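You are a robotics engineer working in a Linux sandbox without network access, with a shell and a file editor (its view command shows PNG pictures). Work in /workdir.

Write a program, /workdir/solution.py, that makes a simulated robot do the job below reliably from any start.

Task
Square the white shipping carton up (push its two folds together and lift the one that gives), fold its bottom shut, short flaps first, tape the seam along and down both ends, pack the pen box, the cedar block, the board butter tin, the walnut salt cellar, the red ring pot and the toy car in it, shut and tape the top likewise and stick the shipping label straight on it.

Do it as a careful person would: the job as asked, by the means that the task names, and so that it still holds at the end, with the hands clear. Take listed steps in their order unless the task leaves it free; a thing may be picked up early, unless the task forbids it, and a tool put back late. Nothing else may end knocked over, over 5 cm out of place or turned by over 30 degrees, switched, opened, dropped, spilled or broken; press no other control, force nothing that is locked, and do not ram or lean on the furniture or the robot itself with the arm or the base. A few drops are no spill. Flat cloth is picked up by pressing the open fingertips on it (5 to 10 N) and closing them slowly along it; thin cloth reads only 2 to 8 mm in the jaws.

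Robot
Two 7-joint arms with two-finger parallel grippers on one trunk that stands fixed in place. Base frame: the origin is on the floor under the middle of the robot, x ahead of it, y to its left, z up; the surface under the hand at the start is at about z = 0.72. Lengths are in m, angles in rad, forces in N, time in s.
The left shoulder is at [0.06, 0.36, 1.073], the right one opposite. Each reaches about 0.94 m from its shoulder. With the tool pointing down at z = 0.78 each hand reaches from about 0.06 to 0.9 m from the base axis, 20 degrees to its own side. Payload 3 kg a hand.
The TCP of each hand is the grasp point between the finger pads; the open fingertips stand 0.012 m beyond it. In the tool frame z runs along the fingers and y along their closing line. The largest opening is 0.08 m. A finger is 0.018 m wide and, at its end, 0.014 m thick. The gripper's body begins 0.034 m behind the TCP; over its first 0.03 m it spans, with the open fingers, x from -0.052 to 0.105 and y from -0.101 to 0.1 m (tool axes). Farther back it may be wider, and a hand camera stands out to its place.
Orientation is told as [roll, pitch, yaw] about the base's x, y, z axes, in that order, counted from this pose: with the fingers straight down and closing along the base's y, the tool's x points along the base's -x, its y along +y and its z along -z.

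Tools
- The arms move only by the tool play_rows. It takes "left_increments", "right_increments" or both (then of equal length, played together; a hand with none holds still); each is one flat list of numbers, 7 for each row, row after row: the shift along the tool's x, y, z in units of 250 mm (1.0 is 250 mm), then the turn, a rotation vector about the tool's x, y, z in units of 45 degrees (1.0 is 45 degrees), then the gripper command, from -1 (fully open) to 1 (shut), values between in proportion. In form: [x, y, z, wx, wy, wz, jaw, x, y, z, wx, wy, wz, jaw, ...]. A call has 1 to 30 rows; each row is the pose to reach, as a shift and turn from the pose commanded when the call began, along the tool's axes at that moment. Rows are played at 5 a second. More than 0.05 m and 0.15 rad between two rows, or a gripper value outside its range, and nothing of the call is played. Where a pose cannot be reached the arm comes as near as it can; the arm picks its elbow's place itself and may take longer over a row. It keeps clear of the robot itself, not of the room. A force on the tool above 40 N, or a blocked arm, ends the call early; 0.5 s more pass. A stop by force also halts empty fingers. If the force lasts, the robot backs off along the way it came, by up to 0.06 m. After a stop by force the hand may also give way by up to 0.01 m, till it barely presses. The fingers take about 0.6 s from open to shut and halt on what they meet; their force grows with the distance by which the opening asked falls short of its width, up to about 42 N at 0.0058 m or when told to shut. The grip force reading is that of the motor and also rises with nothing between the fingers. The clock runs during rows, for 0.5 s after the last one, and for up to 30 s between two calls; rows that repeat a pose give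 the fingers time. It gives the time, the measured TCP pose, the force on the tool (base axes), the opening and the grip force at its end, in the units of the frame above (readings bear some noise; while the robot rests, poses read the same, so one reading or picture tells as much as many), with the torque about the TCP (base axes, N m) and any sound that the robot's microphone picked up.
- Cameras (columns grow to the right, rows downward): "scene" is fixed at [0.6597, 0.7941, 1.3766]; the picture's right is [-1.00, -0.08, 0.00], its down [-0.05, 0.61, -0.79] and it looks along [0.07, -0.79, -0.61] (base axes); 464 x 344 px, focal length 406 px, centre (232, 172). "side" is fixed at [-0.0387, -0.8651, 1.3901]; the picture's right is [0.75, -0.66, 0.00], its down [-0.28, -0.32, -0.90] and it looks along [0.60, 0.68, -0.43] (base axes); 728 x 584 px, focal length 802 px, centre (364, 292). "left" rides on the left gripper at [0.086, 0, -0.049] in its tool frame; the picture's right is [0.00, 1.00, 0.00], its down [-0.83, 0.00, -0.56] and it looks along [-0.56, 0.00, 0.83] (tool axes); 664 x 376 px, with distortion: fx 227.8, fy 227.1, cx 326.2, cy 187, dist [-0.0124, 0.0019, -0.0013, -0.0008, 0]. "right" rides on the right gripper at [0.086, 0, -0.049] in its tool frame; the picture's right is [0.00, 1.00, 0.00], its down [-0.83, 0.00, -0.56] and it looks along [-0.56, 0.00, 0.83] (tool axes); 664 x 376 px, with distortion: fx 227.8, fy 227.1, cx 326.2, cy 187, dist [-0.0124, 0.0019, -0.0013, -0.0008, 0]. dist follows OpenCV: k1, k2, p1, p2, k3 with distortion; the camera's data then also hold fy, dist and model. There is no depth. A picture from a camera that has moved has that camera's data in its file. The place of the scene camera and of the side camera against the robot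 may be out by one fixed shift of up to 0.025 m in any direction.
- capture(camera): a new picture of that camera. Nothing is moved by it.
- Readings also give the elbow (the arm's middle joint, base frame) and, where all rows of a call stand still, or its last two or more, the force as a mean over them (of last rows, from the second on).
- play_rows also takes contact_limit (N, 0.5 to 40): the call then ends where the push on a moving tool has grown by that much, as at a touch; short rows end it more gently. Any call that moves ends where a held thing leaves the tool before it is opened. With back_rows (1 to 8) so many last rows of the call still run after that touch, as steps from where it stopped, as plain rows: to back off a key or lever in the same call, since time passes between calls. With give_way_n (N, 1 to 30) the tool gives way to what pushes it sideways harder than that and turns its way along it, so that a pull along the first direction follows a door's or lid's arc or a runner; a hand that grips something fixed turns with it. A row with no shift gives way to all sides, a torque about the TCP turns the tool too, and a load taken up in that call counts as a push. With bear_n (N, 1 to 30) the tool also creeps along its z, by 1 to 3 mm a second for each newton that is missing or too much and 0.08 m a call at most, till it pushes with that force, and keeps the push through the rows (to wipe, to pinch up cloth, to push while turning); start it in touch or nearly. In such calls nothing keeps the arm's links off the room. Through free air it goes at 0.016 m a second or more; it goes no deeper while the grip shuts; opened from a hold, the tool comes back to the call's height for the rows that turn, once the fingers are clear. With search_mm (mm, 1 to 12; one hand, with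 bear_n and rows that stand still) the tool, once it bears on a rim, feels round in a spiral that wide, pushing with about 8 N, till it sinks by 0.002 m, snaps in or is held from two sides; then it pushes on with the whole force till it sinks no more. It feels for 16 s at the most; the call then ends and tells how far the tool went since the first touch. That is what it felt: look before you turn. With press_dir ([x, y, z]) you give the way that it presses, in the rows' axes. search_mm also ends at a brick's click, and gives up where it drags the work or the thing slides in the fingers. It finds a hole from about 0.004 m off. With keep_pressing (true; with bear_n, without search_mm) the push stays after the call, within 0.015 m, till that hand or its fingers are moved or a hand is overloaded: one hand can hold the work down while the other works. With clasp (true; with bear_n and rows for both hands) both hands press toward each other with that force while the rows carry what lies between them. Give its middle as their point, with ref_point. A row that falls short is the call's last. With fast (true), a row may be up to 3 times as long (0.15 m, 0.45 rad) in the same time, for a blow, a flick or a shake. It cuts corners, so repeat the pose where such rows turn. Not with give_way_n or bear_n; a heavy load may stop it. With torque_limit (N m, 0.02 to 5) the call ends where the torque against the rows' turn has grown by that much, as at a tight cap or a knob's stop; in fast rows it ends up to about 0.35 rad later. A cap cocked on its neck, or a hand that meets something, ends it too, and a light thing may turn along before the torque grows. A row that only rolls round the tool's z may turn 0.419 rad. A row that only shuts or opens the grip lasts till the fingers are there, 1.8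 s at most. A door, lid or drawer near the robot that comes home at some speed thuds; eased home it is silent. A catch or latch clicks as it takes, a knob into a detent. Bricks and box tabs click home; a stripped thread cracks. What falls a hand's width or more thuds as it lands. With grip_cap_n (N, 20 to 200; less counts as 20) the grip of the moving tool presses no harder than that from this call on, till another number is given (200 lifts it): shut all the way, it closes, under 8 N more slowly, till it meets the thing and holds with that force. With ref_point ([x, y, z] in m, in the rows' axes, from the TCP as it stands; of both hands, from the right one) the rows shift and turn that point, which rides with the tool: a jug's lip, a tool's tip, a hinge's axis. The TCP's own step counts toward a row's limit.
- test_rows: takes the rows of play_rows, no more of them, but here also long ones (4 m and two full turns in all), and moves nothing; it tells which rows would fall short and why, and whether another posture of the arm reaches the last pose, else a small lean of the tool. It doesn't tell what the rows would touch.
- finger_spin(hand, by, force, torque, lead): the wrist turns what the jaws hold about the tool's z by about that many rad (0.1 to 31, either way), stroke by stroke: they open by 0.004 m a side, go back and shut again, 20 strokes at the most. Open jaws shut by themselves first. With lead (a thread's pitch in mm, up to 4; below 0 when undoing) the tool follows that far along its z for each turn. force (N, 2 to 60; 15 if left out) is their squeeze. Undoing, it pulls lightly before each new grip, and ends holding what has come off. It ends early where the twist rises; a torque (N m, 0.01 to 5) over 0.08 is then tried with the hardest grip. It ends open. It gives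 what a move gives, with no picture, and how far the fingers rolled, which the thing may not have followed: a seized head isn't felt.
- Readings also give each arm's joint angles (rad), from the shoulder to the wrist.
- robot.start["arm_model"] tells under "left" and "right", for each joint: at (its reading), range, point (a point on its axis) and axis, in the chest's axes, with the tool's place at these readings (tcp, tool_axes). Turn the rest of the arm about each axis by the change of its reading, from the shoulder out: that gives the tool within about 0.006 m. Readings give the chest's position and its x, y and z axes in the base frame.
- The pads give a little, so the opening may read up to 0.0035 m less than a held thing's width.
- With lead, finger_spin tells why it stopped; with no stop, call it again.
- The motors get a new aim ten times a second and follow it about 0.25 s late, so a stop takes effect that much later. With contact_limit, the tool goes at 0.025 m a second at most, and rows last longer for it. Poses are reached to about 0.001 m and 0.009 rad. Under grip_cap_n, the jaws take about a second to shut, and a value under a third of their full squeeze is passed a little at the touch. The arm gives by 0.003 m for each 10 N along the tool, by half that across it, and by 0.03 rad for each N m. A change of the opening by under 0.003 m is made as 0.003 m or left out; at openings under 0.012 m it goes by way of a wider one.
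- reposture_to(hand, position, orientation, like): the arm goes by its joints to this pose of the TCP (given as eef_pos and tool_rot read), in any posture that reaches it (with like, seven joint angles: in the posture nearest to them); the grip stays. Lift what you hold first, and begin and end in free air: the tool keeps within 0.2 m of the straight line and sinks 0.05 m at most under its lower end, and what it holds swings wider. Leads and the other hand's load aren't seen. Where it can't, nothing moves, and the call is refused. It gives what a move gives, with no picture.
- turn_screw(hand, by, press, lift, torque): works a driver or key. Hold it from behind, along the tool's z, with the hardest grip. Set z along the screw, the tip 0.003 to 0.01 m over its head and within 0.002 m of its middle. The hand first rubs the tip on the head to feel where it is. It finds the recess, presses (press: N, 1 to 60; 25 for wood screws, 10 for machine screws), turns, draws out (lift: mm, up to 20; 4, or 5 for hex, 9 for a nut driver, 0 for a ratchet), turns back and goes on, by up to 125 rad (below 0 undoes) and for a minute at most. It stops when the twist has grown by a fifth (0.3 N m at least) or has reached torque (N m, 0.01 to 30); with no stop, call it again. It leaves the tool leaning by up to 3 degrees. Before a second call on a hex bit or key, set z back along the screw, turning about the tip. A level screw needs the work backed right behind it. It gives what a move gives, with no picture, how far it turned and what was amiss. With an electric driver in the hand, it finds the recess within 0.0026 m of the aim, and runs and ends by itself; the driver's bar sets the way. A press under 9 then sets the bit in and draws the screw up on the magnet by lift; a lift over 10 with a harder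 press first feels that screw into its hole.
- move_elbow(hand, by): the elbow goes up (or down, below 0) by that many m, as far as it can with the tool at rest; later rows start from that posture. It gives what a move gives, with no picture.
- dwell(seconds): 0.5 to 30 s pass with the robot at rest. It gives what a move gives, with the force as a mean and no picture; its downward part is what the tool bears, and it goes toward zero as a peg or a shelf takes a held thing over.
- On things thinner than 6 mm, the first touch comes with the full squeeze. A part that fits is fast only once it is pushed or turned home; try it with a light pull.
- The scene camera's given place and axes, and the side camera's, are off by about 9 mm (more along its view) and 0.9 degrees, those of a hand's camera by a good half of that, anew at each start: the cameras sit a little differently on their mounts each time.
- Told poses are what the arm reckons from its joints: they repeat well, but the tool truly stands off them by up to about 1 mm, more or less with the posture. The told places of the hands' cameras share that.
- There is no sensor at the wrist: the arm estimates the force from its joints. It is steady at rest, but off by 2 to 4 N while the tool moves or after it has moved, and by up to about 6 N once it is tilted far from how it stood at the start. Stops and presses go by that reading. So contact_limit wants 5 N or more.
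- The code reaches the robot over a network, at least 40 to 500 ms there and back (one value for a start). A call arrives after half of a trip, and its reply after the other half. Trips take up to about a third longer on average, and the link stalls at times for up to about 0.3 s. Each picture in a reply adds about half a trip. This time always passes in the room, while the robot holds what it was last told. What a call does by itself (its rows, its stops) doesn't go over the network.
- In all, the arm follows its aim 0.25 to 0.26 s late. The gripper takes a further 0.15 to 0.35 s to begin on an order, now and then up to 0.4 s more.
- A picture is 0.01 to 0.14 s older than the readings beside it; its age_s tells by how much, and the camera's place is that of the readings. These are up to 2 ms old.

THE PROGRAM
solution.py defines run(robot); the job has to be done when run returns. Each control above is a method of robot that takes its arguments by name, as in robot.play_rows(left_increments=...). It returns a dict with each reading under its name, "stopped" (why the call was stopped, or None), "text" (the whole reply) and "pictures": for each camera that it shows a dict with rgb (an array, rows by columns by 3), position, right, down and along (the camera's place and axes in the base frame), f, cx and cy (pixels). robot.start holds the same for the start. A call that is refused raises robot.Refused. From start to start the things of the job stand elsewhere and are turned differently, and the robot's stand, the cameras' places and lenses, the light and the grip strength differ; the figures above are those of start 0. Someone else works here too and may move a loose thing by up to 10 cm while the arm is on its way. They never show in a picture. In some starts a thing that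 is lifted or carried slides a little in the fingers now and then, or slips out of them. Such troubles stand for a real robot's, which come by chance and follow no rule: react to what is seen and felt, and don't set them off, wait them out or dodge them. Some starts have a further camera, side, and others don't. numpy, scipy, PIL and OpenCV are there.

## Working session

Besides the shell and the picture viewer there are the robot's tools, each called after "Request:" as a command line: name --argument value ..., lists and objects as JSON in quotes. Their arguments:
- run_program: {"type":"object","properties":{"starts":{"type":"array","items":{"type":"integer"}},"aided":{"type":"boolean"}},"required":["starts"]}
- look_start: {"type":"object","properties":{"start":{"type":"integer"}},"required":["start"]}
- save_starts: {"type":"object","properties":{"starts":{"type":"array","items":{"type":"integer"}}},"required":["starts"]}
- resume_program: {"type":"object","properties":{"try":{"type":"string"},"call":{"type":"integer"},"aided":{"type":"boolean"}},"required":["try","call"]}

Start 0 reads:
time_s: 0.0
left_eef_pos: [0.5704, 0.2292, 0.9983]
left_tool_rot: [0.0, 0.0, 0.002]
left_wrist_force: [0.0, 0.0, 0.0]
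left_wrist_torque: [0.0, 0.0, 0.0]
left_finger_gap: 0.0801
left_grip_force: 0.1
left_joint angles: [0.159, 0.026, 0.093, 2.238, -0.002, 0.878, 0.255]
left_elbow: [0.148, 0.3379, 1.3872]
right_eef_pos: [0.5969, -0.1962, 1.0636]
right_tool_rot: [-0.001, 0.0, 0.002]
right_wrist_force: [0.0, 0.0, 0.0]
right_wrist_torque: [0.0, 0.0, 0.0]
right_finger_gap: 0.0801
right_grip_force: 0.1
right_joint angles: [0.216, 0.047, 0.08, 2.03, -0.005, 1.065, 0.298]
right_elbow: [0.1531, -0.3331, 1.385]
chest position: [-0.0001, -0.0001, 1.0731]
chest axes: [[1.0, 0.0004, 0.0], [-0.0004, 1.0, 0.0], [0.0, 0.0, 1.0]]
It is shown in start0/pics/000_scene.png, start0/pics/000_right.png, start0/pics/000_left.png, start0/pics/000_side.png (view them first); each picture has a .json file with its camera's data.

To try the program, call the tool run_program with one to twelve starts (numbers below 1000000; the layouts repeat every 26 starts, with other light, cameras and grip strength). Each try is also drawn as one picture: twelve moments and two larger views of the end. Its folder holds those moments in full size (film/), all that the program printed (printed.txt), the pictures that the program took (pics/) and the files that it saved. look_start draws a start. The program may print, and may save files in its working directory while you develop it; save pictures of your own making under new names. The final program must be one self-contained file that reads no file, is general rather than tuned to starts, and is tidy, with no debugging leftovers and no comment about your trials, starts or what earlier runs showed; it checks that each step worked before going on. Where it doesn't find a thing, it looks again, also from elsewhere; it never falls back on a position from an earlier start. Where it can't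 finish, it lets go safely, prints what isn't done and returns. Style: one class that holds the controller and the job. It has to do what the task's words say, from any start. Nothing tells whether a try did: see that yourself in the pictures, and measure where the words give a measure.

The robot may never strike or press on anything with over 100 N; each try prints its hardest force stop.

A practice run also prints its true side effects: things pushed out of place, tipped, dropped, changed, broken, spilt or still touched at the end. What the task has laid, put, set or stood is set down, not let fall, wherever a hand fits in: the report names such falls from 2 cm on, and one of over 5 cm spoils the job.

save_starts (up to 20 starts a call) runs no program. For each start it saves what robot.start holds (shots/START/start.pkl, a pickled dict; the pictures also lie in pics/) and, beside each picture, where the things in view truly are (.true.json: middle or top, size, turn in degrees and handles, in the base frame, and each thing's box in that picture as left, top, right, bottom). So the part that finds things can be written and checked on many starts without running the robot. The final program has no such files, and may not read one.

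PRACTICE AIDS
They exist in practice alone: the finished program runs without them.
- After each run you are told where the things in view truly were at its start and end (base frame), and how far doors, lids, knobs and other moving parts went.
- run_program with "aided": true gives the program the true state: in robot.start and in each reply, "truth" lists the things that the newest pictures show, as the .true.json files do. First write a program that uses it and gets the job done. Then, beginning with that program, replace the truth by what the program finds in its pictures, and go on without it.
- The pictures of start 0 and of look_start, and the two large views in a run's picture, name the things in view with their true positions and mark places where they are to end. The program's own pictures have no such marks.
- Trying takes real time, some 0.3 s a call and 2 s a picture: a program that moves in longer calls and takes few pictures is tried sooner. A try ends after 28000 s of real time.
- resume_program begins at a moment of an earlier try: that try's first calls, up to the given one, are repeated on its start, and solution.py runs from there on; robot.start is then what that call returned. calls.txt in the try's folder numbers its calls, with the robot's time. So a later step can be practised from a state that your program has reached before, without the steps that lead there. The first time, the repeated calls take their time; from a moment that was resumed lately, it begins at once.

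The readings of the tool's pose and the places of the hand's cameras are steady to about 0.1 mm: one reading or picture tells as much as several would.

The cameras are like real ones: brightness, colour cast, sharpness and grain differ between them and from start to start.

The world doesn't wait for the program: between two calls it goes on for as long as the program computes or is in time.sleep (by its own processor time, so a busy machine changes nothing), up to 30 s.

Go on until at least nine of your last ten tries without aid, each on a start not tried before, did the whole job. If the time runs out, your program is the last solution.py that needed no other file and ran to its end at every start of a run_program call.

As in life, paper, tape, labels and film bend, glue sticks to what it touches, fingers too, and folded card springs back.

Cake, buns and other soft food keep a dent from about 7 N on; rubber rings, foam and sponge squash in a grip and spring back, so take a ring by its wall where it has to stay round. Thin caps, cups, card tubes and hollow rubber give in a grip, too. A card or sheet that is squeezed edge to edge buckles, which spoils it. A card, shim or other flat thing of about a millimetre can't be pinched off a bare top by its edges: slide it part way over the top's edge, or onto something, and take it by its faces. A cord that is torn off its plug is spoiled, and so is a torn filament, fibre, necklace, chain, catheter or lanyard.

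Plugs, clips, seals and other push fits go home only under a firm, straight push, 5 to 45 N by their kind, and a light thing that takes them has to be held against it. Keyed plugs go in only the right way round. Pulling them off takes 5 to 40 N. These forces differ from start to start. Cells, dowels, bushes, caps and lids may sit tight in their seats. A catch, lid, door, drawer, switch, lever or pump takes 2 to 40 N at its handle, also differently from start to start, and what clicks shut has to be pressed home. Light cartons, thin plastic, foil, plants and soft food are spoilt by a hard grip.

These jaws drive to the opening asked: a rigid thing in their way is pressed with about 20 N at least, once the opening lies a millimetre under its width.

```bash
cd /workdir; ls -laR . | head -50; nproc; free -g; python3 -c "import numpy, scipy, cv2, PIL; print(numpy.__version__, scipy.__version__, cv2.__version__, PIL.__version__)"; python3 --version
```

```text
.:
total 16
drwxr-xr-x  4 agent agent 4096 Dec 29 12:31 .
drwxr-xr-x 22 root  root  4096 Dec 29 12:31 ..
drwxr-xr-x  2 agent agent 4096 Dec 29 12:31 pics
drwxr-xr-x  3 agent agent 4096 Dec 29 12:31 start0

./pics:
total 8
drwxr-xr-x 2 agent agent 4096 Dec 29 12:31 .
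drwxr-xr-x 4 agent agent 4096 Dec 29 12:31 ..

./start0:
total 12
drwxr-xr-x 3 agent agent 4096 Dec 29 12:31 .
drwxr-xr-x 4 agent agent 4096 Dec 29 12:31 ..
drwxr-xr-x 2 agent agent 4096 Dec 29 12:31 pics

./start0/pics:
total 1604
drwxr-xr-x 2 agent agent   4096 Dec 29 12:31 .
drwxr-xr-x 3 agent agent   4096 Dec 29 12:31 ..
-rw-r--r-- 1 agent agent    274 Jan  1  1970 000_left.json
-rw-r--r-- 1 agent agent 347691 Jan  1  1970 000_left.png
-rw-r--r-- 1 agent agent    276 Jan  1  1970 000_right.json
-rw-r--r-- 1 agent agent 388658 Jan  1  1970 000_right.png
-rw-r--r-- 1 agent agent    198 Jan  1  1970 000_scene.json
-rw-r--r-- 1 agent agent 246525 Jan  1  1970 000_scene.png
-rw-r--r-- 1 agent agent    200 Jan  1  1970 000_side.json
-rw-r--r-- 1 agent agent 628651 Jan  1  1970 000_side.png
2
               total        used        free      shared  buff/cache   available
Mem:               3           0           3           0           0           3
Swap:              0           0           0
2.3.5 1.16.1 4.12.0 12.3.0
Python 3.13.15
```

View /workdir/start0/pics/000_scene.png

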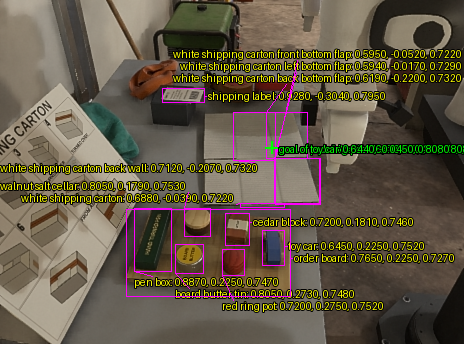

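View /workdir/start0/pics/000_side.png

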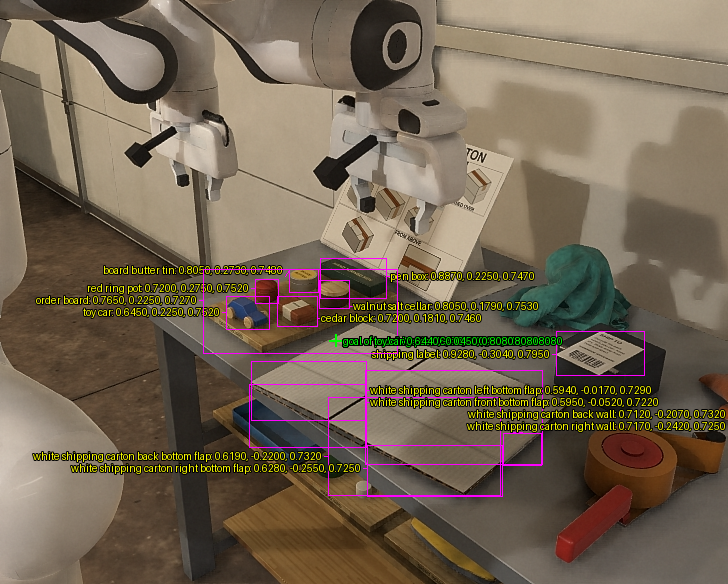

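View /workdir/start0/pics/000_left.png

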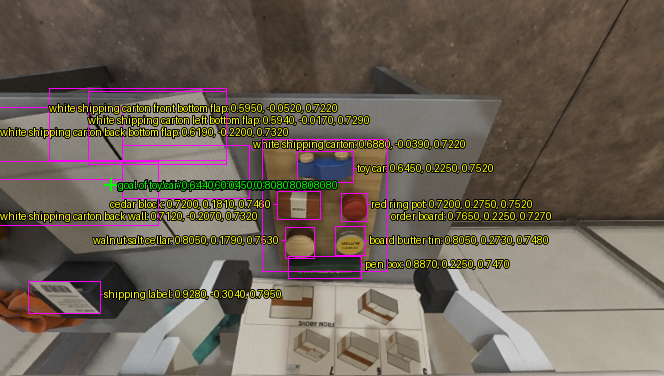

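View /workdir/start0/pics/000_right.png

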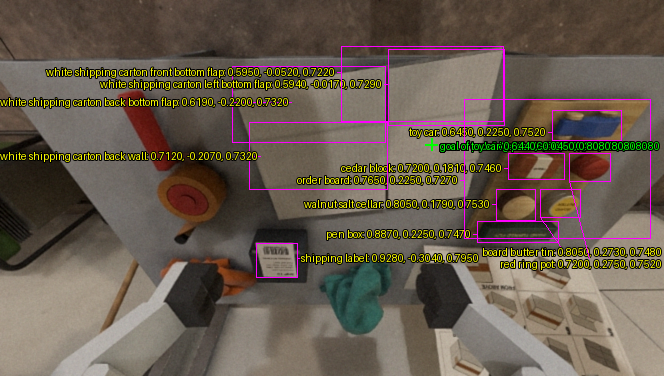

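Request:
save_starts --starts '[0,1,2,3,4,5,6,7,8,9,10,11,12]'

```text
shots/0: start.pkl, pics/000_scene.true.json, pics/000_right.true.json, pics/000_left.true.json, pics/000_side.true.json
shots/1: start.pkl, pics/000_scene.true.json, pics/000_right.true.json, pics/000_left.true.json, pics/000_side.true.json
shots/2: start.pkl, pics/000_scene.true.json, pics/000_right.true.json, pics/000_left.true.json, pics/000_side.true.json
shots/3: start.pkl, pics/000_scene.true.json, pics/000_right.true.json, pics/000_left.true.json, pics/000_side.true.json
shots/4: start.pkl, pics/000_scene.true.json, pics/000_right.true.json, pics/000_left.true.json, pics/000_side.true.json
shots/5: start.pkl, pics/000_scene.true.json, pics/000_right.true.json, pics/000_left.true.json, pics/000_side.true.json
shots/6: start.pkl, pics/000_scene.true.json, pics/000_right.true.json, pics/000_left.true.json, pics/000_side.true.json
shots/7: start.pkl, pics/000_scene.true.json, pics/000_right.true.json, pics/000_left.true.json, pics/000_side.true.json
shots/8: start.pkl, pics/000_scene.true.json, pics/000_right.true.json, pics/000_left.true.json, pics/000_side.true.json
shots/9: start.pkl, pics/000_scene.true.json, pics/000_right.true.json, pics/000_left.true.json, pics/000_side.true.json
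shots/10: start.pkl, pics/000_scene.true.json, pics/000_right.true.json, pics/000_left.true.json, pics/000_side.true.json
shots/11: start.pkl, pics/000_scene.true.json, pics/000_right.true.json, pics/000_left.true.json, pics/000_side.true.json
shots/12: start.pkl, pics/000_scene.true.json, pics/000_right.true.json, pics/000_left.true.json, pics/000_side.true.json
```

```bash
cd /workdir; cat start0/pics/*.json; ls -R shots | head -40
```

```text
{"position": [0.4837, 0.2281, 1.0462], "right": [-0.0022, 1.0, 0.0014], "down": [0.8267, 0.001, 0.5626], "along": [0.5626, 0.0023, -0.8267], "f": 227.8, "cx": 326.2, "cy": 187.0, "fy": 227.1, "dist": [-0.0124, 0.0019, -0.0013, -0.0008, 0], "model": "radial", "age_s": 0.041}{"position": [0.5105, -0.1961, 1.1121], "right": [-0.0009, 1.0, 0.0002], "down": [0.8266, 0.0006, 0.5628], "along": [0.5628, 0.0007, -0.8266], "f": 227.8, "cx": 326.2, "cy": 187.0, "fy": 227.1, "dist": [-0.0124, 0.0019, -0.0013, -0.0008, 0], "model": "radial", "age_s": 0.046}{"position": [0.6597, 0.7941, 1.3766], "right": [-0.9966, -0.0824, 0.0], "down": [-0.0507, 0.6128, -0.7886], "along": [0.065, -0.7859, -0.6149], "f": 405.6, "cx": 232.0, "cy": 172.0, "age_s": 0.034}{"position": [-0.0387, -0.8651, 1.3901], "right": [0.7505, -0.6609, 0.0], "down": [-0.2824, -0.3207, -0.9041], "along": [0.5975, 0.6785, -0.4273], "f": 802.3, "cx": 364.0, "cy": 292.0, "age_s": 0.027}shots:
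0
1
10
11
12
2
3
4
5
6
7
8
9

shots/0:
pics
start.pkl

shots/0/pics:
000_left.json
000_left.png
000_left.true.json
000_right.json
000_right.png
000_right.true.json
000_scene.json
000_scene.png
000_scene.true.json
000_side.json
000_side.png
000_side.true.json

shots/1:
pics
start.pkl

shots/1/pics:
000_left.json
000_left.png
```

Request:
save_starts --starts '[13,14,15,16,17,18,19,20,21,22,23,24,25]'

```text
shots/13: start.pkl, pics/000_scene.true.json, pics/000_right.true.json, pics/000_left.true.json, pics/000_side.true.json
shots/14: start.pkl, pics/000_scene.true.json, pics/000_right.true.json, pics/000_left.true.json, pics/000_side.true.json
shots/15: start.pkl, pics/000_scene.true.json, pics/000_right.true.json, pics/000_left.true.json, pics/000_side.true.json
shots/16: start.pkl, pics/000_scene.true.json, pics/000_right.true.json, pics/000_left.true.json, pics/000_side.true.json
shots/17: start.pkl, pics/000_scene.true.json, pics/000_right.true.json, pics/000_left.true.json, pics/000_side.true.json
shots/18: start.pkl, pics/000_scene.true.json, pics/000_right.true.json, pics/000_left.true.json, pics/000_side.true.json
shots/19: start.pkl, pics/000_scene.true.json, pics/000_right.true.json, pics/000_left.true.json, pics/000_side.true.json
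shots/20: start.pkl, pics/000_scene.true.json, pics/000_right.true.json, pics/000_left.true.json, pics/000_side.true.json
shots/21: start.pkl, pics/000_scene.true.json, pics/000_right.true.json, pics/000_left.true.json, pics/000_side.true.json
shots/22: start.pkl, pics/000_scene.true.json, pics/000_right.true.json, pics/000_left.true.json, pics/000_side.true.json
shots/23: start.pkl, pics/000_scene.true.json, pics/000_right.true.json, pics/000_left.true.json, pics/000_side.true.json
shots/24: start.pkl, pics/000_scene.true.json, pics/000_right.true.json, pics/000_left.true.json, pics/000_side.true.json
shots/25: start.pkl, pics/000_scene.true.json, pics/000_right.true.json, pics/000_left.true.json, pics/000_side.true.json
```

```bash
cd /workdir; python3 - <<'E'
import json,pickle
import numpy as np
for c in ['scene','right']:
    d=json.load(open(f'shots/0/pics/000_{c}.true.json'))
    print(c)
    for x in (d if isinstance(d,list) else d.items()): print(x)
s=pickle.load(open('shots/0/start.pkl','rb'))
for k,v in s.items():
    if k=='pictures':
        for c,p in v.items(): print(c,{a:(b.shape if hasattr(b,'shape') and b.ndim>1 else b) for a,b in p.items()})
    else: print(k,repr(v))
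E
```

```text
scene
('time_s', 0.0)
('things', [{'name': 'white shipping carton', 'centre': [0.688, -0.039, 0.722], 'size': [0.24, 0.101, 0.004], 'yaw': -82.0, 'tilt': 0, 'foot_top_z': [0.72, 0.723], 'box': [240, 203, 284, 207]}, {'name': 'pen box', 'centre': [0.887, 0.225, 0.747], 'size': [0.15, 0.04, 0.024], 'yaw': -89.0, 'tilt': 0, 'foot_top_z': [0.735, 0.759], 'box': [134, 208, 171, 271]}, {'name': 'white shipping carton inside', 'top': [0.644, -0.045, 0.808], 'size': [0.228, 0.158], 'yaw': -82.0}, {'name': 'cedar block', 'centre': [0.72, 0.181, 0.746], 'size': [0.07, 0.042, 0.022], 'yaw': -93.0, 'tilt': 0, 'foot_top_z': [0.735, 0.757], 'box': [225, 213, 249, 245]}, {'name': 'board butter tin', 'centre': [0.805, 0.273, 0.748], 'size': [0.054, 0.054, 0.026], 'yaw': -90.0, 'tilt': 0, 'foot_top_z': [0.735, 0.761], 'box': [175, 244, 203, 273]}, {'name': 'walnut salt cellar', 'centre': [0.805, 0.179, 0.753], 'size': [0.055, 0.055, 0.037], 'yaw': -90.0, 'tilt': 0, 'foot_top_z': [0.735, 0.772], 'box': [184, 208, 210, 236]}, {'name': 'red ring pot', 'centre': [0.72, 0.275, 0.752], 'size': [0.042, 0.042, 0.035], 'yaw': -90.0, 'tilt': 0, 'foot_top_z': [0.735, 0.77], 'box': [222, 249, 244, 275]}, {'name': 'toy car', 'centre': [0.645, 0.225, 0.752], 'size': [0.084, 0.041, 0.034], 'yaw': -86.0, 'tilt': 0, 'foot_top_z': [0.735, 0.769], 'box': [262, 230, 284, 265]}, {'name': 'shipping label', 'centre': [0.928, -0.304, 0.795], 'size': [0.076, 0.114, 0.0], 'yaw': -91.0, 'tilt': 0, 'foot_top_z': [0.794, 0.796], 'box': [162, 88, 204, 102]}, {'name': 'order board', 'centre': [0.765, 0.225, 0.727], 'size': [0.19, 0.31, 0.015], 'yaw': -90.0, 'tilt': 0, 'foot_top_z': [0.72, 0.735], 'box': [126, 209, 290, 296]}, {'name': 'white shipping carton back bottom flap', 'centre': [0.619, -0.22, 0.732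], 'handles': [[0.59, -0.264, 0.732]], 'moves': 'turns', 'axis': [0.14, -0.99, 0.0], 'pivot': [0.662, -0.214, 0.732], 'now': 0.0, 'shut_open': [90.0, 0.0], 'box': [266, 112, 307, 158]}, {'name': 'white shipping carton right bottom flap', 'centre': [0.628, -0.255, 0.725], 'handles': [[0.589, -0.232, 0.724]], 'moves': 'turns', 'axis': [-0.14, 0.99, -0.03], 'pivot': [0.67, -0.249, 0.725], 'now': -0.0, 'shut_open': [90.0, 0.0]}, {'name': 'white shipping carton back wall', 'centre': [0.712, -0.207, 0.732], 'moves': 'turns', 'axis': [-0.99, -0.14, 0.0], 'pivot': [0.729, -0.326, 0.73], 'now': 178.0, 'shut_open': [90.0, 0.0], 'box': [233, 112, 275, 160]}, {'name': 'white shipping carton right wall', 'centre': [0.717, -0.242, 0.725], 'moves': 'turns', 'axis': [-0.99, -0.14, 0.0], 'pivot': [0.705, -0.158, 0.723], 'now': 2.0, 'shut_open': [90.0, 0.0]}, {'name': 'white shipping carton left bottom flap', 'centre': [0.594, -0.017, 0.729], 'handles': [[0.563, -0.049, 0.73]], 'moves': 'turns', 'axis': [0.14, -0.99, 0.03], 'pivot': [0.637, -0.011, 0.729], 'now': 0.0, 'shut_open': [90.0, 0.0], 'box': [274, 158, 319, 203]}, {'name': 'white shipping carton front bottom flap', 'centre': [0.595, -0.052, 0.722], 'handles': [[0.555, -0.018, 0.722]], 'moves': 'turns', 'axis': [-0.14, 0.99, 0.0], 'pivot': [0.638, -0.046, 0.722], 'now': 0.0, 'shut_open': [90.0, 0.0], 'box': [275, 158, 320, 204]}])
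right
('time_s', 0.0)
('things', [{'name': 'white shipping carton', 'centre': [0.688, -0.039, 0.722], 'size': [0.24, 0.101, 0.004], 'yaw': -82.0, 'tilt': 0, 'foot_top_z': [0.72, 0.723]}, {'name': 'pen box', 'centre': [0.887, 0.225, 0.747], 'size': [0.15, 0.04, 0.024], 'yaw': -89.0, 'tilt': 0, 'foot_top_z': [0.735, 0.759], 'box': [477, 221, 558, 242]}, {'name': 'white shipping carton inside', 'top': [0.644, -0.045, 0.808], 'size': [0.228, 0.158], 'yaw': -82.0}, {'name': 'cedar block', 'centre': [0.72, 0.181, 0.746], 'size': [0.07, 0.042, 0.022], 'yaw': -93.0, 'tilt': 0, 'foot_top_z': [0.735, 0.757], 'box': [508, 153, 564, 179]}, {'name': 'board butter tin', 'centre': [0.805, 0.273, 0.748], 'size': [0.054, 0.054, 0.026], 'yaw': -90.0, 'tilt': 0, 'foot_top_z': [0.735, 0.761], 'box': [540, 189, 580, 217]}, {'name': 'walnut salt cellar', 'centre': [0.805, 0.179, 0.753], 'size': [0.055, 0.055, 0.037], 'yaw': -90.0, 'tilt': 0, 'foot_top_z': [0.735, 0.772], 'box': [496, 189, 535, 220]}, {'name': 'red ring pot', 'centre': [0.72, 0.275, 0.752], 'size': [0.042, 0.042, 0.035], 'yaw': -90.0, 'tilt': 0, 'foot_top_z': [0.735, 0.77], 'box': [569, 153, 610, 181]}, {'name': 'toy car', 'centre': [0.645, 0.225, 0.752], 'size': [0.084, 0.041, 0.034], 'yaw': -86.0, 'tilt': 0, 'foot_top_z': [0.735, 0.769], 'box': [552, 110, 621, 140]}, {'name': 'shipping label', 'centre': [0.928, -0.304, 0.795], 'size': [0.076, 0.114, 0.0], 'yaw': -91.0, 'tilt': 0, 'foot_top_z': [0.794, 0.796], 'box': [256, 243, 297, 277]}, {'name': 'order board', 'centre': [0.765, 0.225, 0.727], 'size': [0.19, 0.31, 0.015], 'yaw': -90.0, 'tilt': 0, 'foot_top_z': [0.72, 0.735], 'box': [464, 99, 650, 238]}, {'name': 'white shipping carton back bottom flap', 'centre': [0.619, -0.22, 0.732], 'handles': [[0.59, -0.264, 0.732]], 'moves':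 'turns', 'axis': [0.14, -0.99, 0.0], 'pivot': [0.662, -0.214, 0.732], 'now': 0.0, 'shut_open': [90.0, 0.0], 'box': [232, 66, 385, 142]}, {'name': 'white shipping carton right bottom flap', 'centre': [0.628, -0.255, 0.725], 'handles': [[0.589, -0.232, 0.724]], 'moves': 'turns', 'axis': [-0.14, 0.99, -0.03], 'pivot': [0.67, -0.249, 0.725], 'now': -0.0, 'shut_open': [90.0, 0.0]}, {'name': 'white shipping carton back wall', 'centre': [0.712, -0.207, 0.732], 'moves': 'turns', 'axis': [-0.99, -0.14, 0.0], 'pivot': [0.729, -0.326, 0.73], 'now': 178.0, 'shut_open': [90.0, 0.0], 'box': [249, 122, 387, 189]}, {'name': 'white shipping carton right wall', 'centre': [0.717, -0.242, 0.725], 'moves': 'turns', 'axis': [-0.99, -0.14, 0.0], 'pivot': [0.705, -0.158, 0.723], 'now': 2.0, 'shut_open': [90.0, 0.0]}, {'name': 'white shipping carton left bottom flap', 'centre': [0.594, -0.017, 0.729], 'handles': [[0.563, -0.049, 0.73]], 'moves': 'turns', 'axis': [0.14, -0.99, 0.03], 'pivot': [0.637, -0.011, 0.729], 'now': 0.0, 'shut_open': [90.0, 0.0], 'box': [388, 49, 504, 125]}, {'name': 'white shipping carton front bottom flap', 'centre': [0.595, -0.052, 0.722], 'handles': [[0.555, -0.018, 0.722]], 'moves': 'turns', 'axis': [-0.14, 0.99, 0.0], 'pivot': [0.638, -0.046, 0.722], 'now': 0.0, 'shut_open': [90.0, 0.0], 'box': [341, 46, 503, 121]}])
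stopped None
text 'time_s: 0.0\nleft_eef_pos: [0.5704, 0.2292, 0.9983]\nleft_tool_rot: [0.0, 0.0, 0.002]\nleft_wrist_force: [0.0, 0.0, 0.0]\nleft_wrist_torque: [0.0, 0.0, 0.0]\nleft_finger_gap: 0.0801\nleft_grip_force: 0.1\nleft_joint angles: [0.159, 0.026, 0.093, 2.238, -0.002, 0.878, 0.255]\nleft_elbow: [0.148, 0.3379, 1.3872]\nright_eef_pos: [0.5969, -0.1962, 1.0636]\nright_tool_rot: [-0.001, 0.0, 0.002]\nright_wrist_force: [0.0, 0.0, 0.0]\nright_wrist_torque: [0.0, 0.0, 0.0]\nright_finger_gap: 0.0801\nright_grip_force: 0.1\nright_joint angles: [0.216, 0.047, 0.08, 2.03, -0.005, 1.065, 0.298]\nright_elbow: [0.1531, -0.3331, 1.385]\nchest position: [-0.0001, -0.0001, 1.0731]\nchest axes: [[1.0, 0.0004, 0.0], [-0.0004, 1.0, 0.0], [0.0, 0.0, 1.0]]'
time_s 0.0
left_eef_pos [0.5704, 0.2292, 0.9983]
left_tool_rot [0.0, 0.0, 0.002]
left_wrist_force [0.0, 0.0, 0.0]
left_wrist_torque [0.0, 0.0, 0.0]
left_finger_gap 0.0801
left_grip_force 0.1
left_joint angles [0.159, 0.026, 0.093, 2.238, -0.002, 0.878, 0.255]
left_elbow [0.148, 0.3379, 1.3872]
right_eef_pos [0.5969, -0.1962, 1.0636]
right_tool_rot [-0.001, 0.0, 0.002]
right_wrist_force [0.0, 0.0, 0.0]
right_wrist_torque [0.0, 0.0, 0.0]
right_finger_gap 0.0801
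right_grip_force 0.1
right_joint angles [0.216, 0.047, 0.08, 2.03, -0.005, 1.065, 0.298]
right_elbow [0.1531, -0.3331, 1.385]
chest position [-0.0001, -0.0001, 1.0731]
chest axes [[1.0, 0.0004, 0.0], [-0.0004, 1.0, 0.0], [0.0, 0.0, 1.0]]
scene {'position': array([0.6597, 0.7941, 1.3766]), 'right': array([-0.9966, -0.0824,  0.    ]), 'down': array([-0.0507,  0.6128, -0.7886]), 'along': array([ 0.065 , -0.7859, -0.6149]), 'f': 405.6, 'cx': 232.0, 'cy': 172.0, 'age_s': 0.034, 'rgb': (344, 464, 3)}
right {'position': array([ 0.5105, -0.1961,  1.1121]), 'right': array([-9.e-04,  1.e+00,  2.e-04]), 'down': array([8.266e-01, 6.000e-04, 5.628e-01]), 'along': array([ 5.628e-01,  7.000e-04, -8.266e-01]), 'f': 227.8, 'cx': 326.2, 'cy': 187.0, 'fy': 227.1, 'dist': array([-0.0124,  0.0019, -0.0013, -0.0008,  0.    ]), 'model': 'radial', 'age_s': 0.046, 'rgb': (376, 664, 3)}
left {'position': array([0.4837, 0.2281, 1.0462]), 'right': array([-0.0022,  1.    ,  0.0014]), 'down': array([0.8267, 0.001 , 0.5626]), 'along': array([ 0.5626,  0.0023, -0.8267]), 'f': 227.8, 'cx': 326.2, 'cy': 187.0, 'fy': 227.1, 'dist': array([-0.0124,  0.0019, -0.0013, -0.0008,  0.    ]), 'model': 'radial', 'age_s': 0.041, 'rgb': (376, 664, 3)}
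side {'position': array([-0.0387, -0.8651,  1.3901]), 'right': array([ 0.7505, -0.6609,  0.    ]), 'down': array([-0.2824, -0.3207, -0.9041]), 'along': array([ 0.5975,  0.6785, -0.4273]), 'f': 802.3, 'cx': 364.0, 'cy': 292.0, 'age_s': 0.027, 'rgb': (584, 728, 3)}
arm_model {'left': {'at': [0.15865, 0.02635, 0.09285, 2.23664, -0.00262, 0.87877, 0.25499], 'range': [[-2.86234, 2.86234], [-1.72788, 1.72788], [-2.86234, 2.86234], [0.10472, 3.03687], [-2.86234, 2.86234], [-0.57596, 3.12414], [-3.64774, 2.07694]], 'point': [[0.06, 0.36, 0.0], [0.06, 0.36, 0.0], [0.0682, 0.3587, 0.3159], [0.1481, 0.3382, 0.3137], [0.4853, 0.2511, 0.1322], [0.4853, 0.2511, 0.1322], [0.5705, 0.229, 0.0252]], 'axis': [[0.0, 0.0, -1.0], [0.1579, 0.9874, 0.0], [-0.026, 0.0042, -0.9997], [0.2487, 0.9686, -0.0024], [-0.7453, 0.193, 0.6382], [0.2503, 0.9682, -0.0004], [0.0002, 0.0004, 1.0]], 'slides': [False, False, False, False, False, False, False], 'tcp': [0.5705, 0.229, -0.0748], 'tool_axes': [[-1.0, -0.002, 0.0002], [-0.002, 1.0, -0.0004], [-0.0002, -0.0004, -1.0]]}, 'right': {'at': [0.21607, 0.04712, 0.08081, 2.03017, -0.00576, 1.0643, 0.2988], 'range': [[-2.86234, 2.86234], [-1.72788, 1.72788], [-2.86234, 2.86234], [0.10472, 3.03687], [-2.86234, 2.86234], [-0.57596, 3.12414], [-3.64774, 2.07694]], 'point': [[0.06, -0.36, 0.0], [0.06, -0.36, 0.0], [0.0746, -0.3568, 0.3156], [0.1534, -0.3327, 0.3118], [0.5126, -0.2224, 0.1976], [0.5126, -0.2224, 0.1976], [0.5967, -0.1965, 0.0906]], 'axis': [[0.0, 0.0, 1.0], [-0.2144, 0.9767, 0.0], [0.0461, 0.0101, 0.9989], [-0.2924, 0.9563, 0.0038], [0.8357, 0.2575, -0.4851], [-0.2951, 0.9555, -0.0012], [0.0003, -0.0011, -1.0]], 'slides': [False, False, False, False, False, False, False], 'tcp': [0.5968, -0.1966, -0.0094], 'tool_axes': [[-1.0, -0.0007, -0.0003], [-0.0007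, 1.0, -0.0011], [0.0003, -0.0011, -1.0]]}}
```

```bash
cd /workdir; mkdir -p v; python3 - <<'E'
from PIL import Image
for c in ['scene','side','left','right']:
    im=Image.open(f'shots/0/pics/000_{c}.png'); print(im.size)
    s=2 if c!='scene' else 3
    im.resize((im.width*s,im.height*s),Image.LANCZOS).save(f'v/{c}.png')
E
ls shots/*/pics/*side.png | wc -l
```

```text
(464, 344)
(728, 584)
(664, 376)
(664, 376)
26
```

View /workdir/v/side.png

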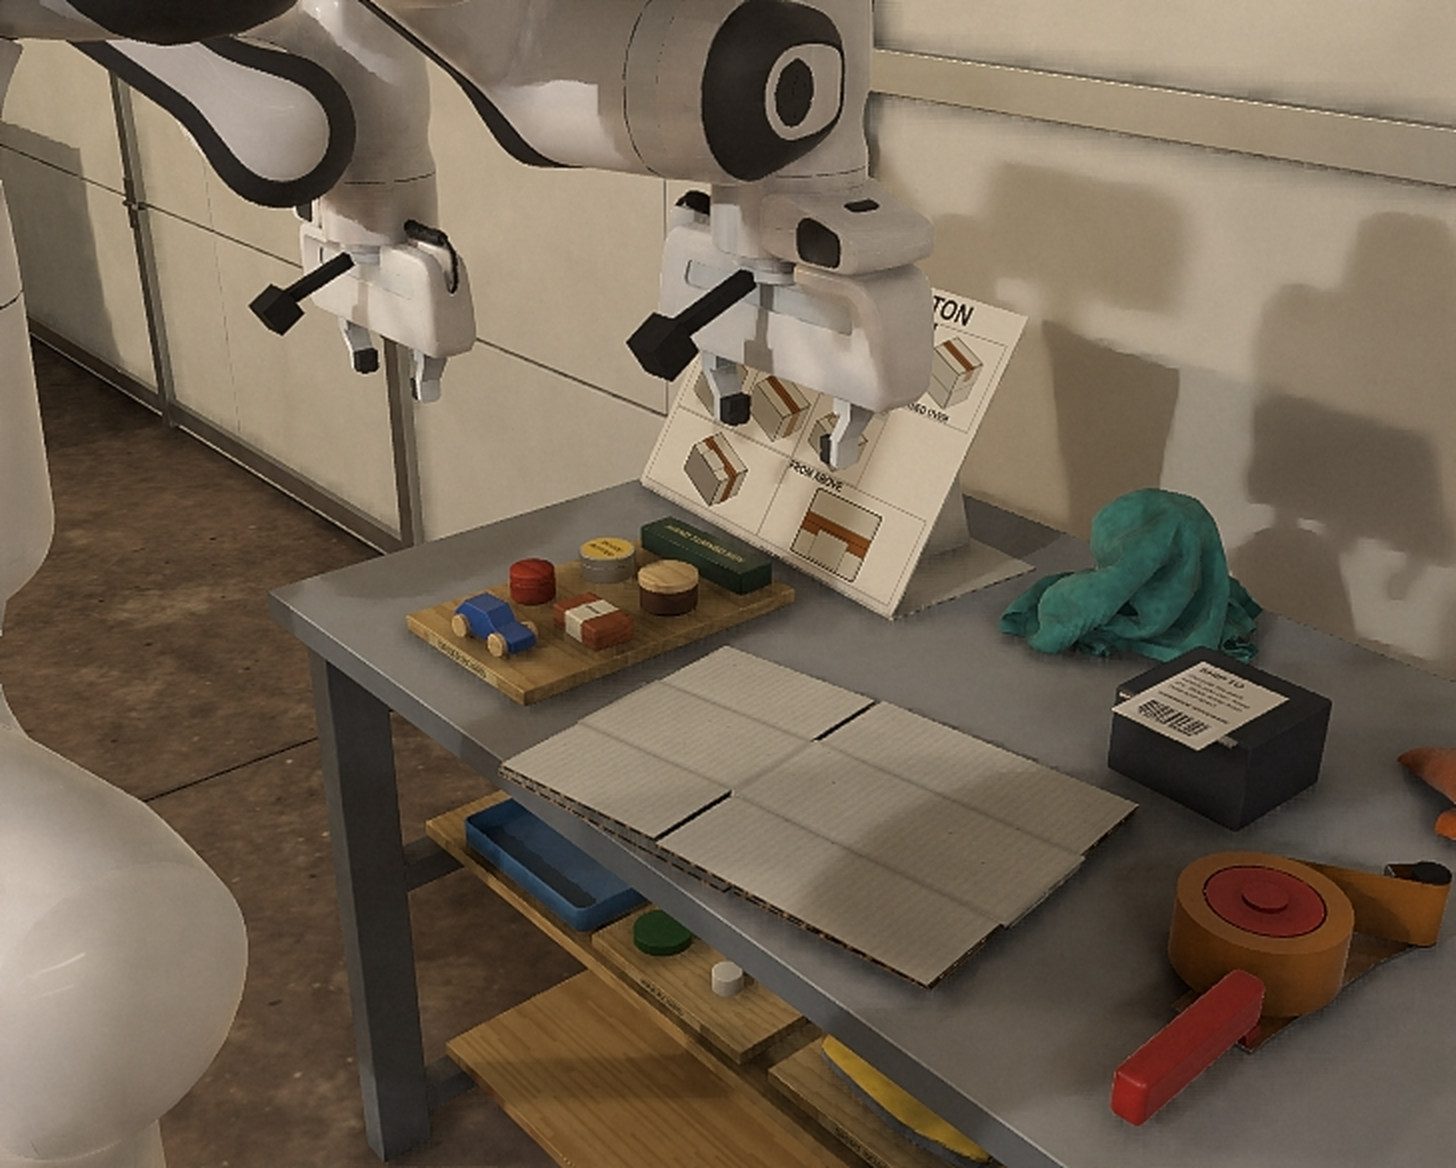

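View /workdir/v/scene.png

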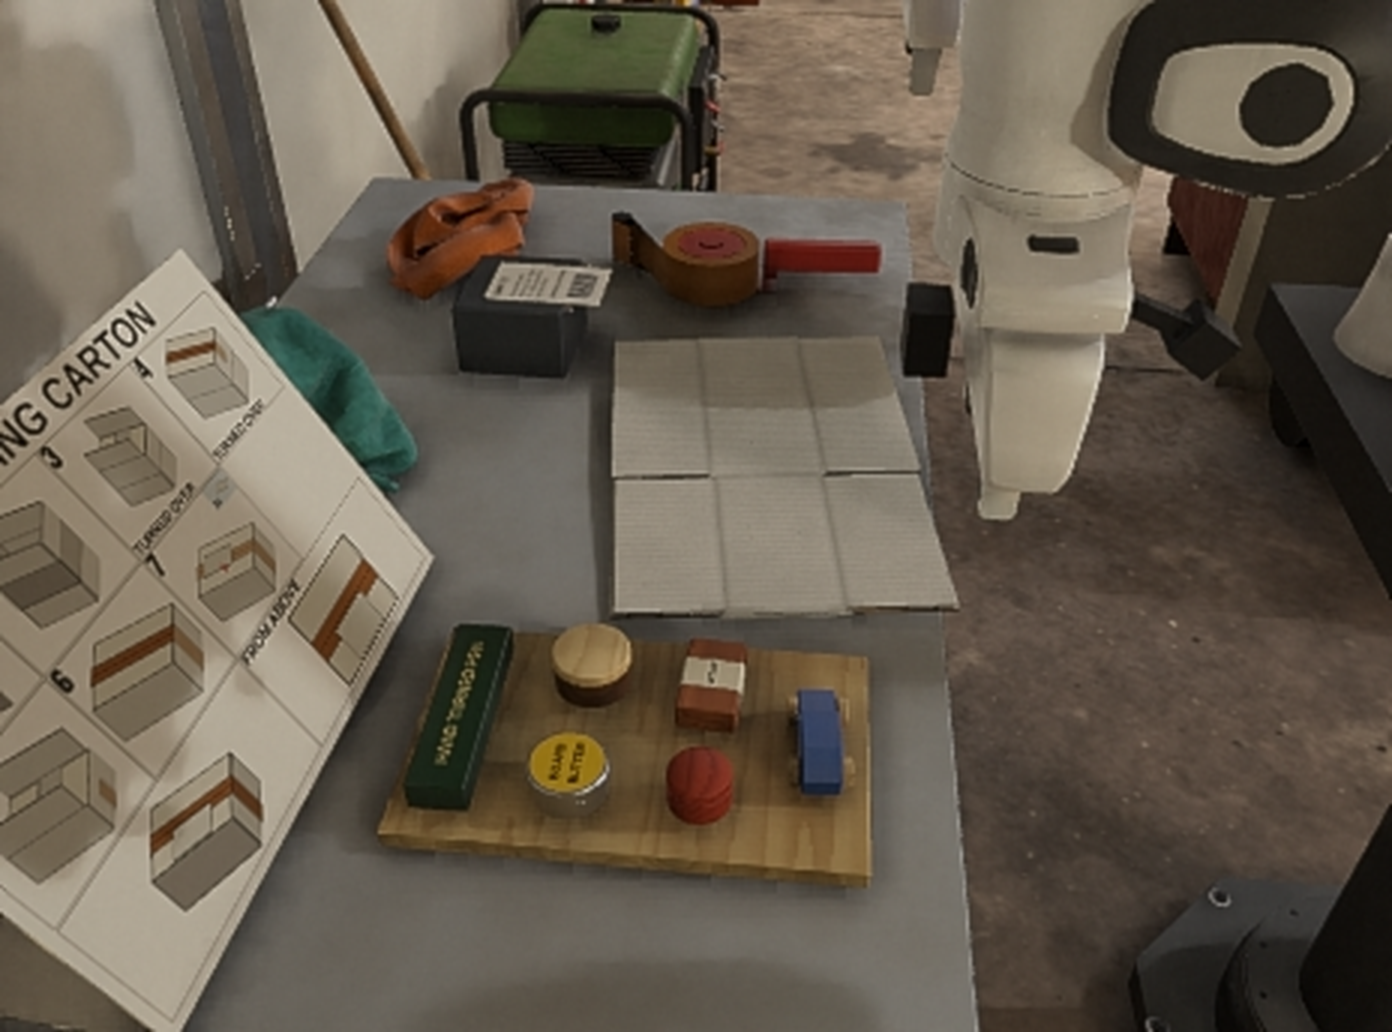

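View /workdir/v/right.png

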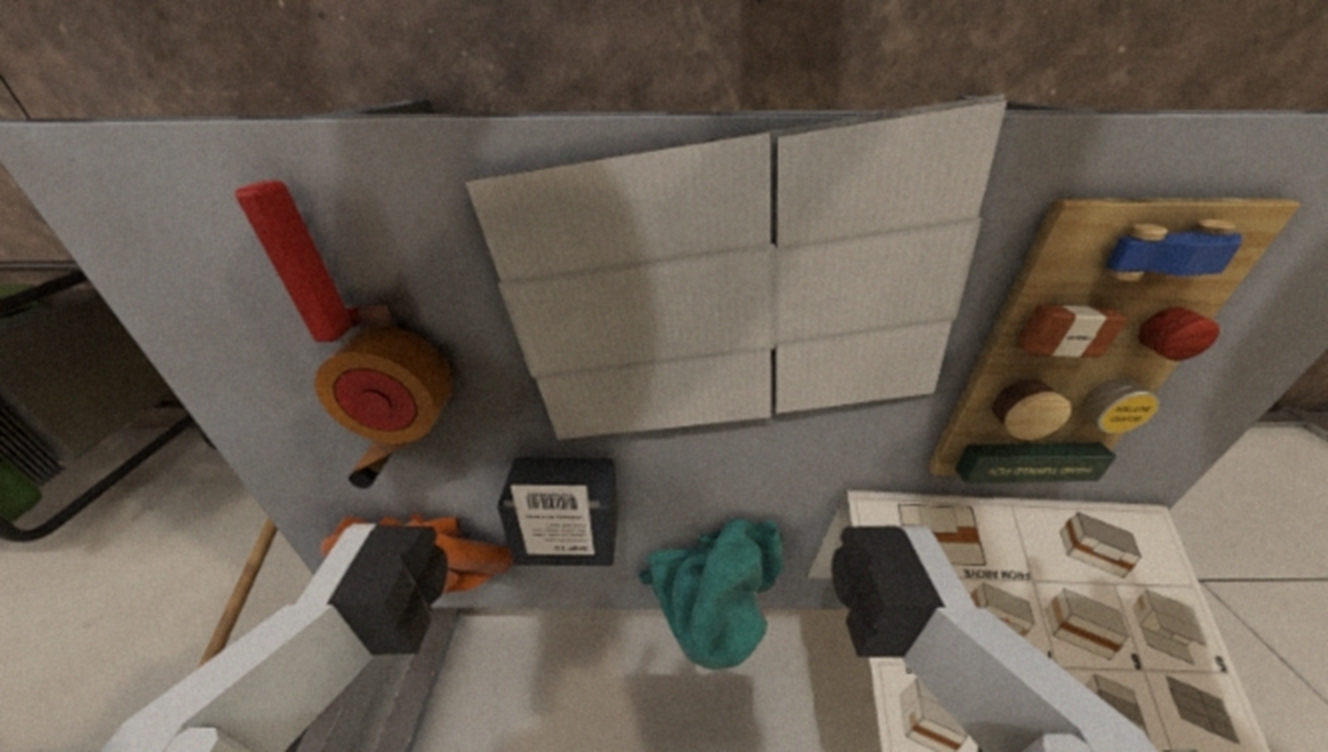

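```bash
cd /workdir; python3 - <<'E'
from PIL import Image, ImageDraw
import json
for k,rng in enumerate([range(0,12),range(12,26)]):
    rng=list(rng)
    W=3; H=(len(rng)+W-1)//W
    M=Image.new('RGB',(664*W,376*H))
    for i,s in enumerate(rng):
        im=Image.open(f'shots/{s}/pics/000_right.png').convert('RGB')
        ImageDraw.Draw(im).text((5,5),str(s),fill=(255,255,0))
        M.paste(im,(664*(i%W),376*(i//W)))
    M.save(f'v/m{k}.png')
for s in range(26):
    T={}
    for c in ['scene','side','left','right']:
        for t in json.load(open(f'shots/{s}/pics/000_{c}.true.json'))['things']: T[t['name']]=t
    def f(n):
        t=T.get(n)
        return '-' if t is None else f"{t['centre']} {t.get('yaw')}"
    print(s,'C',f('white shipping carton'),T['white shipping carton']['size'],'B',f('order board'),'L',f('shipping label'), [n for n in T if not n.startswith('white') and n not in ('pen box','cedar block','board butter tin','walnut salt cellar','red ring pot','toy car','shipping label','order board')])
E
```

```text
0 C [0.688, -0.039, 0.722] -82.0 [0.24, 0.101, 0.004] B [0.765, 0.225, 0.727] -90.0 L [0.928, -0.304, 0.795] -91.0 []
1 C [0.728, -0.021, 0.722] -104.0 [0.24, 0.101, 0.004] B [0.803, 0.226, 0.727] -90.0 L [0.926, -0.286, 0.795] -102.0 []
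2 C [0.719, -0.033, 0.722] -90.0 [0.24, 0.101, 0.004] B - L [0.941, -0.307, 0.795] -88.0 []
3 C [0.686, -0.066, 0.722] -79.0 [0.24, 0.101, 0.004] B - L [0.952, -0.303, 0.795] -85.0 []
4 C [0.721, -0.053, 0.722] -92.0 [0.24, 0.101, 0.004] B - L [0.951, -0.301, 0.795] -86.0 []
5 C [0.683, -0.055, 0.722] -77.0 [0.24, 0.101, 0.004] B [0.807, 0.225, 0.727] -94.0 L [0.933, -0.254, 0.795] -111.0 []
6 C [0.724, -0.068, 0.722] -90.0 [0.24, 0.101, 0.004] B [0.739, 0.222, 0.727] -95.0 L [0.927, -0.315, 0.795] -89.0 []
7 C [0.69, -0.063, 0.722] -90.0 [0.24, 0.101, 0.004] B - L [0.949, -0.26, 0.795] -87.0 []
8 C [0.733, -0.043, 0.722] -88.0 [0.24, 0.101, 0.004] B - L [0.94, -0.288, 0.795] -87.0 []
9 C [0.74, -0.035, 0.722] -90.0 [0.24, 0.101, 0.004] B [0.765, 0.225, 0.727] -90.0 L [0.924, -0.32, 0.795] -90.0 []
10 C [0.74, -0.035, 0.722] -90.0 [0.24, 0.101, 0.004] B - L [0.924, -0.32, 0.795] -90.0 []
11 C [0.74, -0.035, 0.722] -90.0 [0.24, 0.101, 0.004] B - L [0.924, -0.32, 0.795] -90.0 []
12 C [0.74, -0.035, 0.722] -90.0 [0.24, 0.101, 0.004] B [0.765, 0.225, 0.727] -90.0 L [0.924, -0.32, 0.795] -90.0 []
13 C [0.74, -0.035, 0.722] -90.0 [0.24, 0.101, 0.004] B - L [0.924, -0.32, 0.795] -90.0 []
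14 C [0.74, -0.035, 0.722] -90.0 [0.24, 0.101, 0.004] B - L [0.924, -0.32, 0.795] -90.0 []
15 C [0.74, -0.035, 0.722] -90.0 [0.24, 0.101, 0.004] B [0.765, 0.225, 0.727] -90.0 L [0.924, -0.32, 0.795] -90.0 ['red tape gun']
16 C [0.74, -0.035, 0.722] -90.0 [0.24, 0.101, 0.004] B - L [0.924, -0.32, 0.795] -90.0 []
17 C [0.74, -0.035, 0.722] -90.0 [0.24, 0.101, 0.004] B [0.765, 0.225, 0.727] -90.0 L [0.924, -0.32, 0.795] -90.0 []
18 C [0.74, -0.035, 0.722] -90.0 [0.24, 0.101, 0.004] B - L [0.924, -0.32, 0.795] -90.0 []
19 C [0.74, -0.035, 0.722] -90.0 [0.24, 0.101, 0.004] B - L [0.924, -0.32, 0.795] -90.0 []
20 C [0.74, -0.035, 0.722] -90.0 [0.24, 0.101, 0.004] B [0.765, 0.225, 0.727] -90.0 L [0.924, -0.32, 0.795] -90.0 []
21 C [0.74, -0.035, 0.722] -90.0 [0.24, 0.101, 0.004] B - L [0.924, -0.32, 0.795] -90.0 []
22 C [0.74, -0.035, 0.722] -90.0 [0.24, 0.101, 0.004] B [0.765, 0.225, 0.727] -90.0 L [0.924, -0.32, 0.795] -90.0 []
23 C [0.74, -0.035, 0.722] -90.0 [0.24, 0.101, 0.004] B [0.765, 0.225, 0.727] -90.0 L [0.924, -0.32, 0.795] -90.0 []
24 C [0.74, -0.035, 0.722] -90.0 [0.24, 0.101, 0.004] B - L [0.924, -0.32, 0.795] -90.0 []
25 C [0.74, -0.035, 0.722] -90.0 [0.24, 0.101, 0.004] B - L [0.924, -0.32, 0.795] -90.0 []
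```

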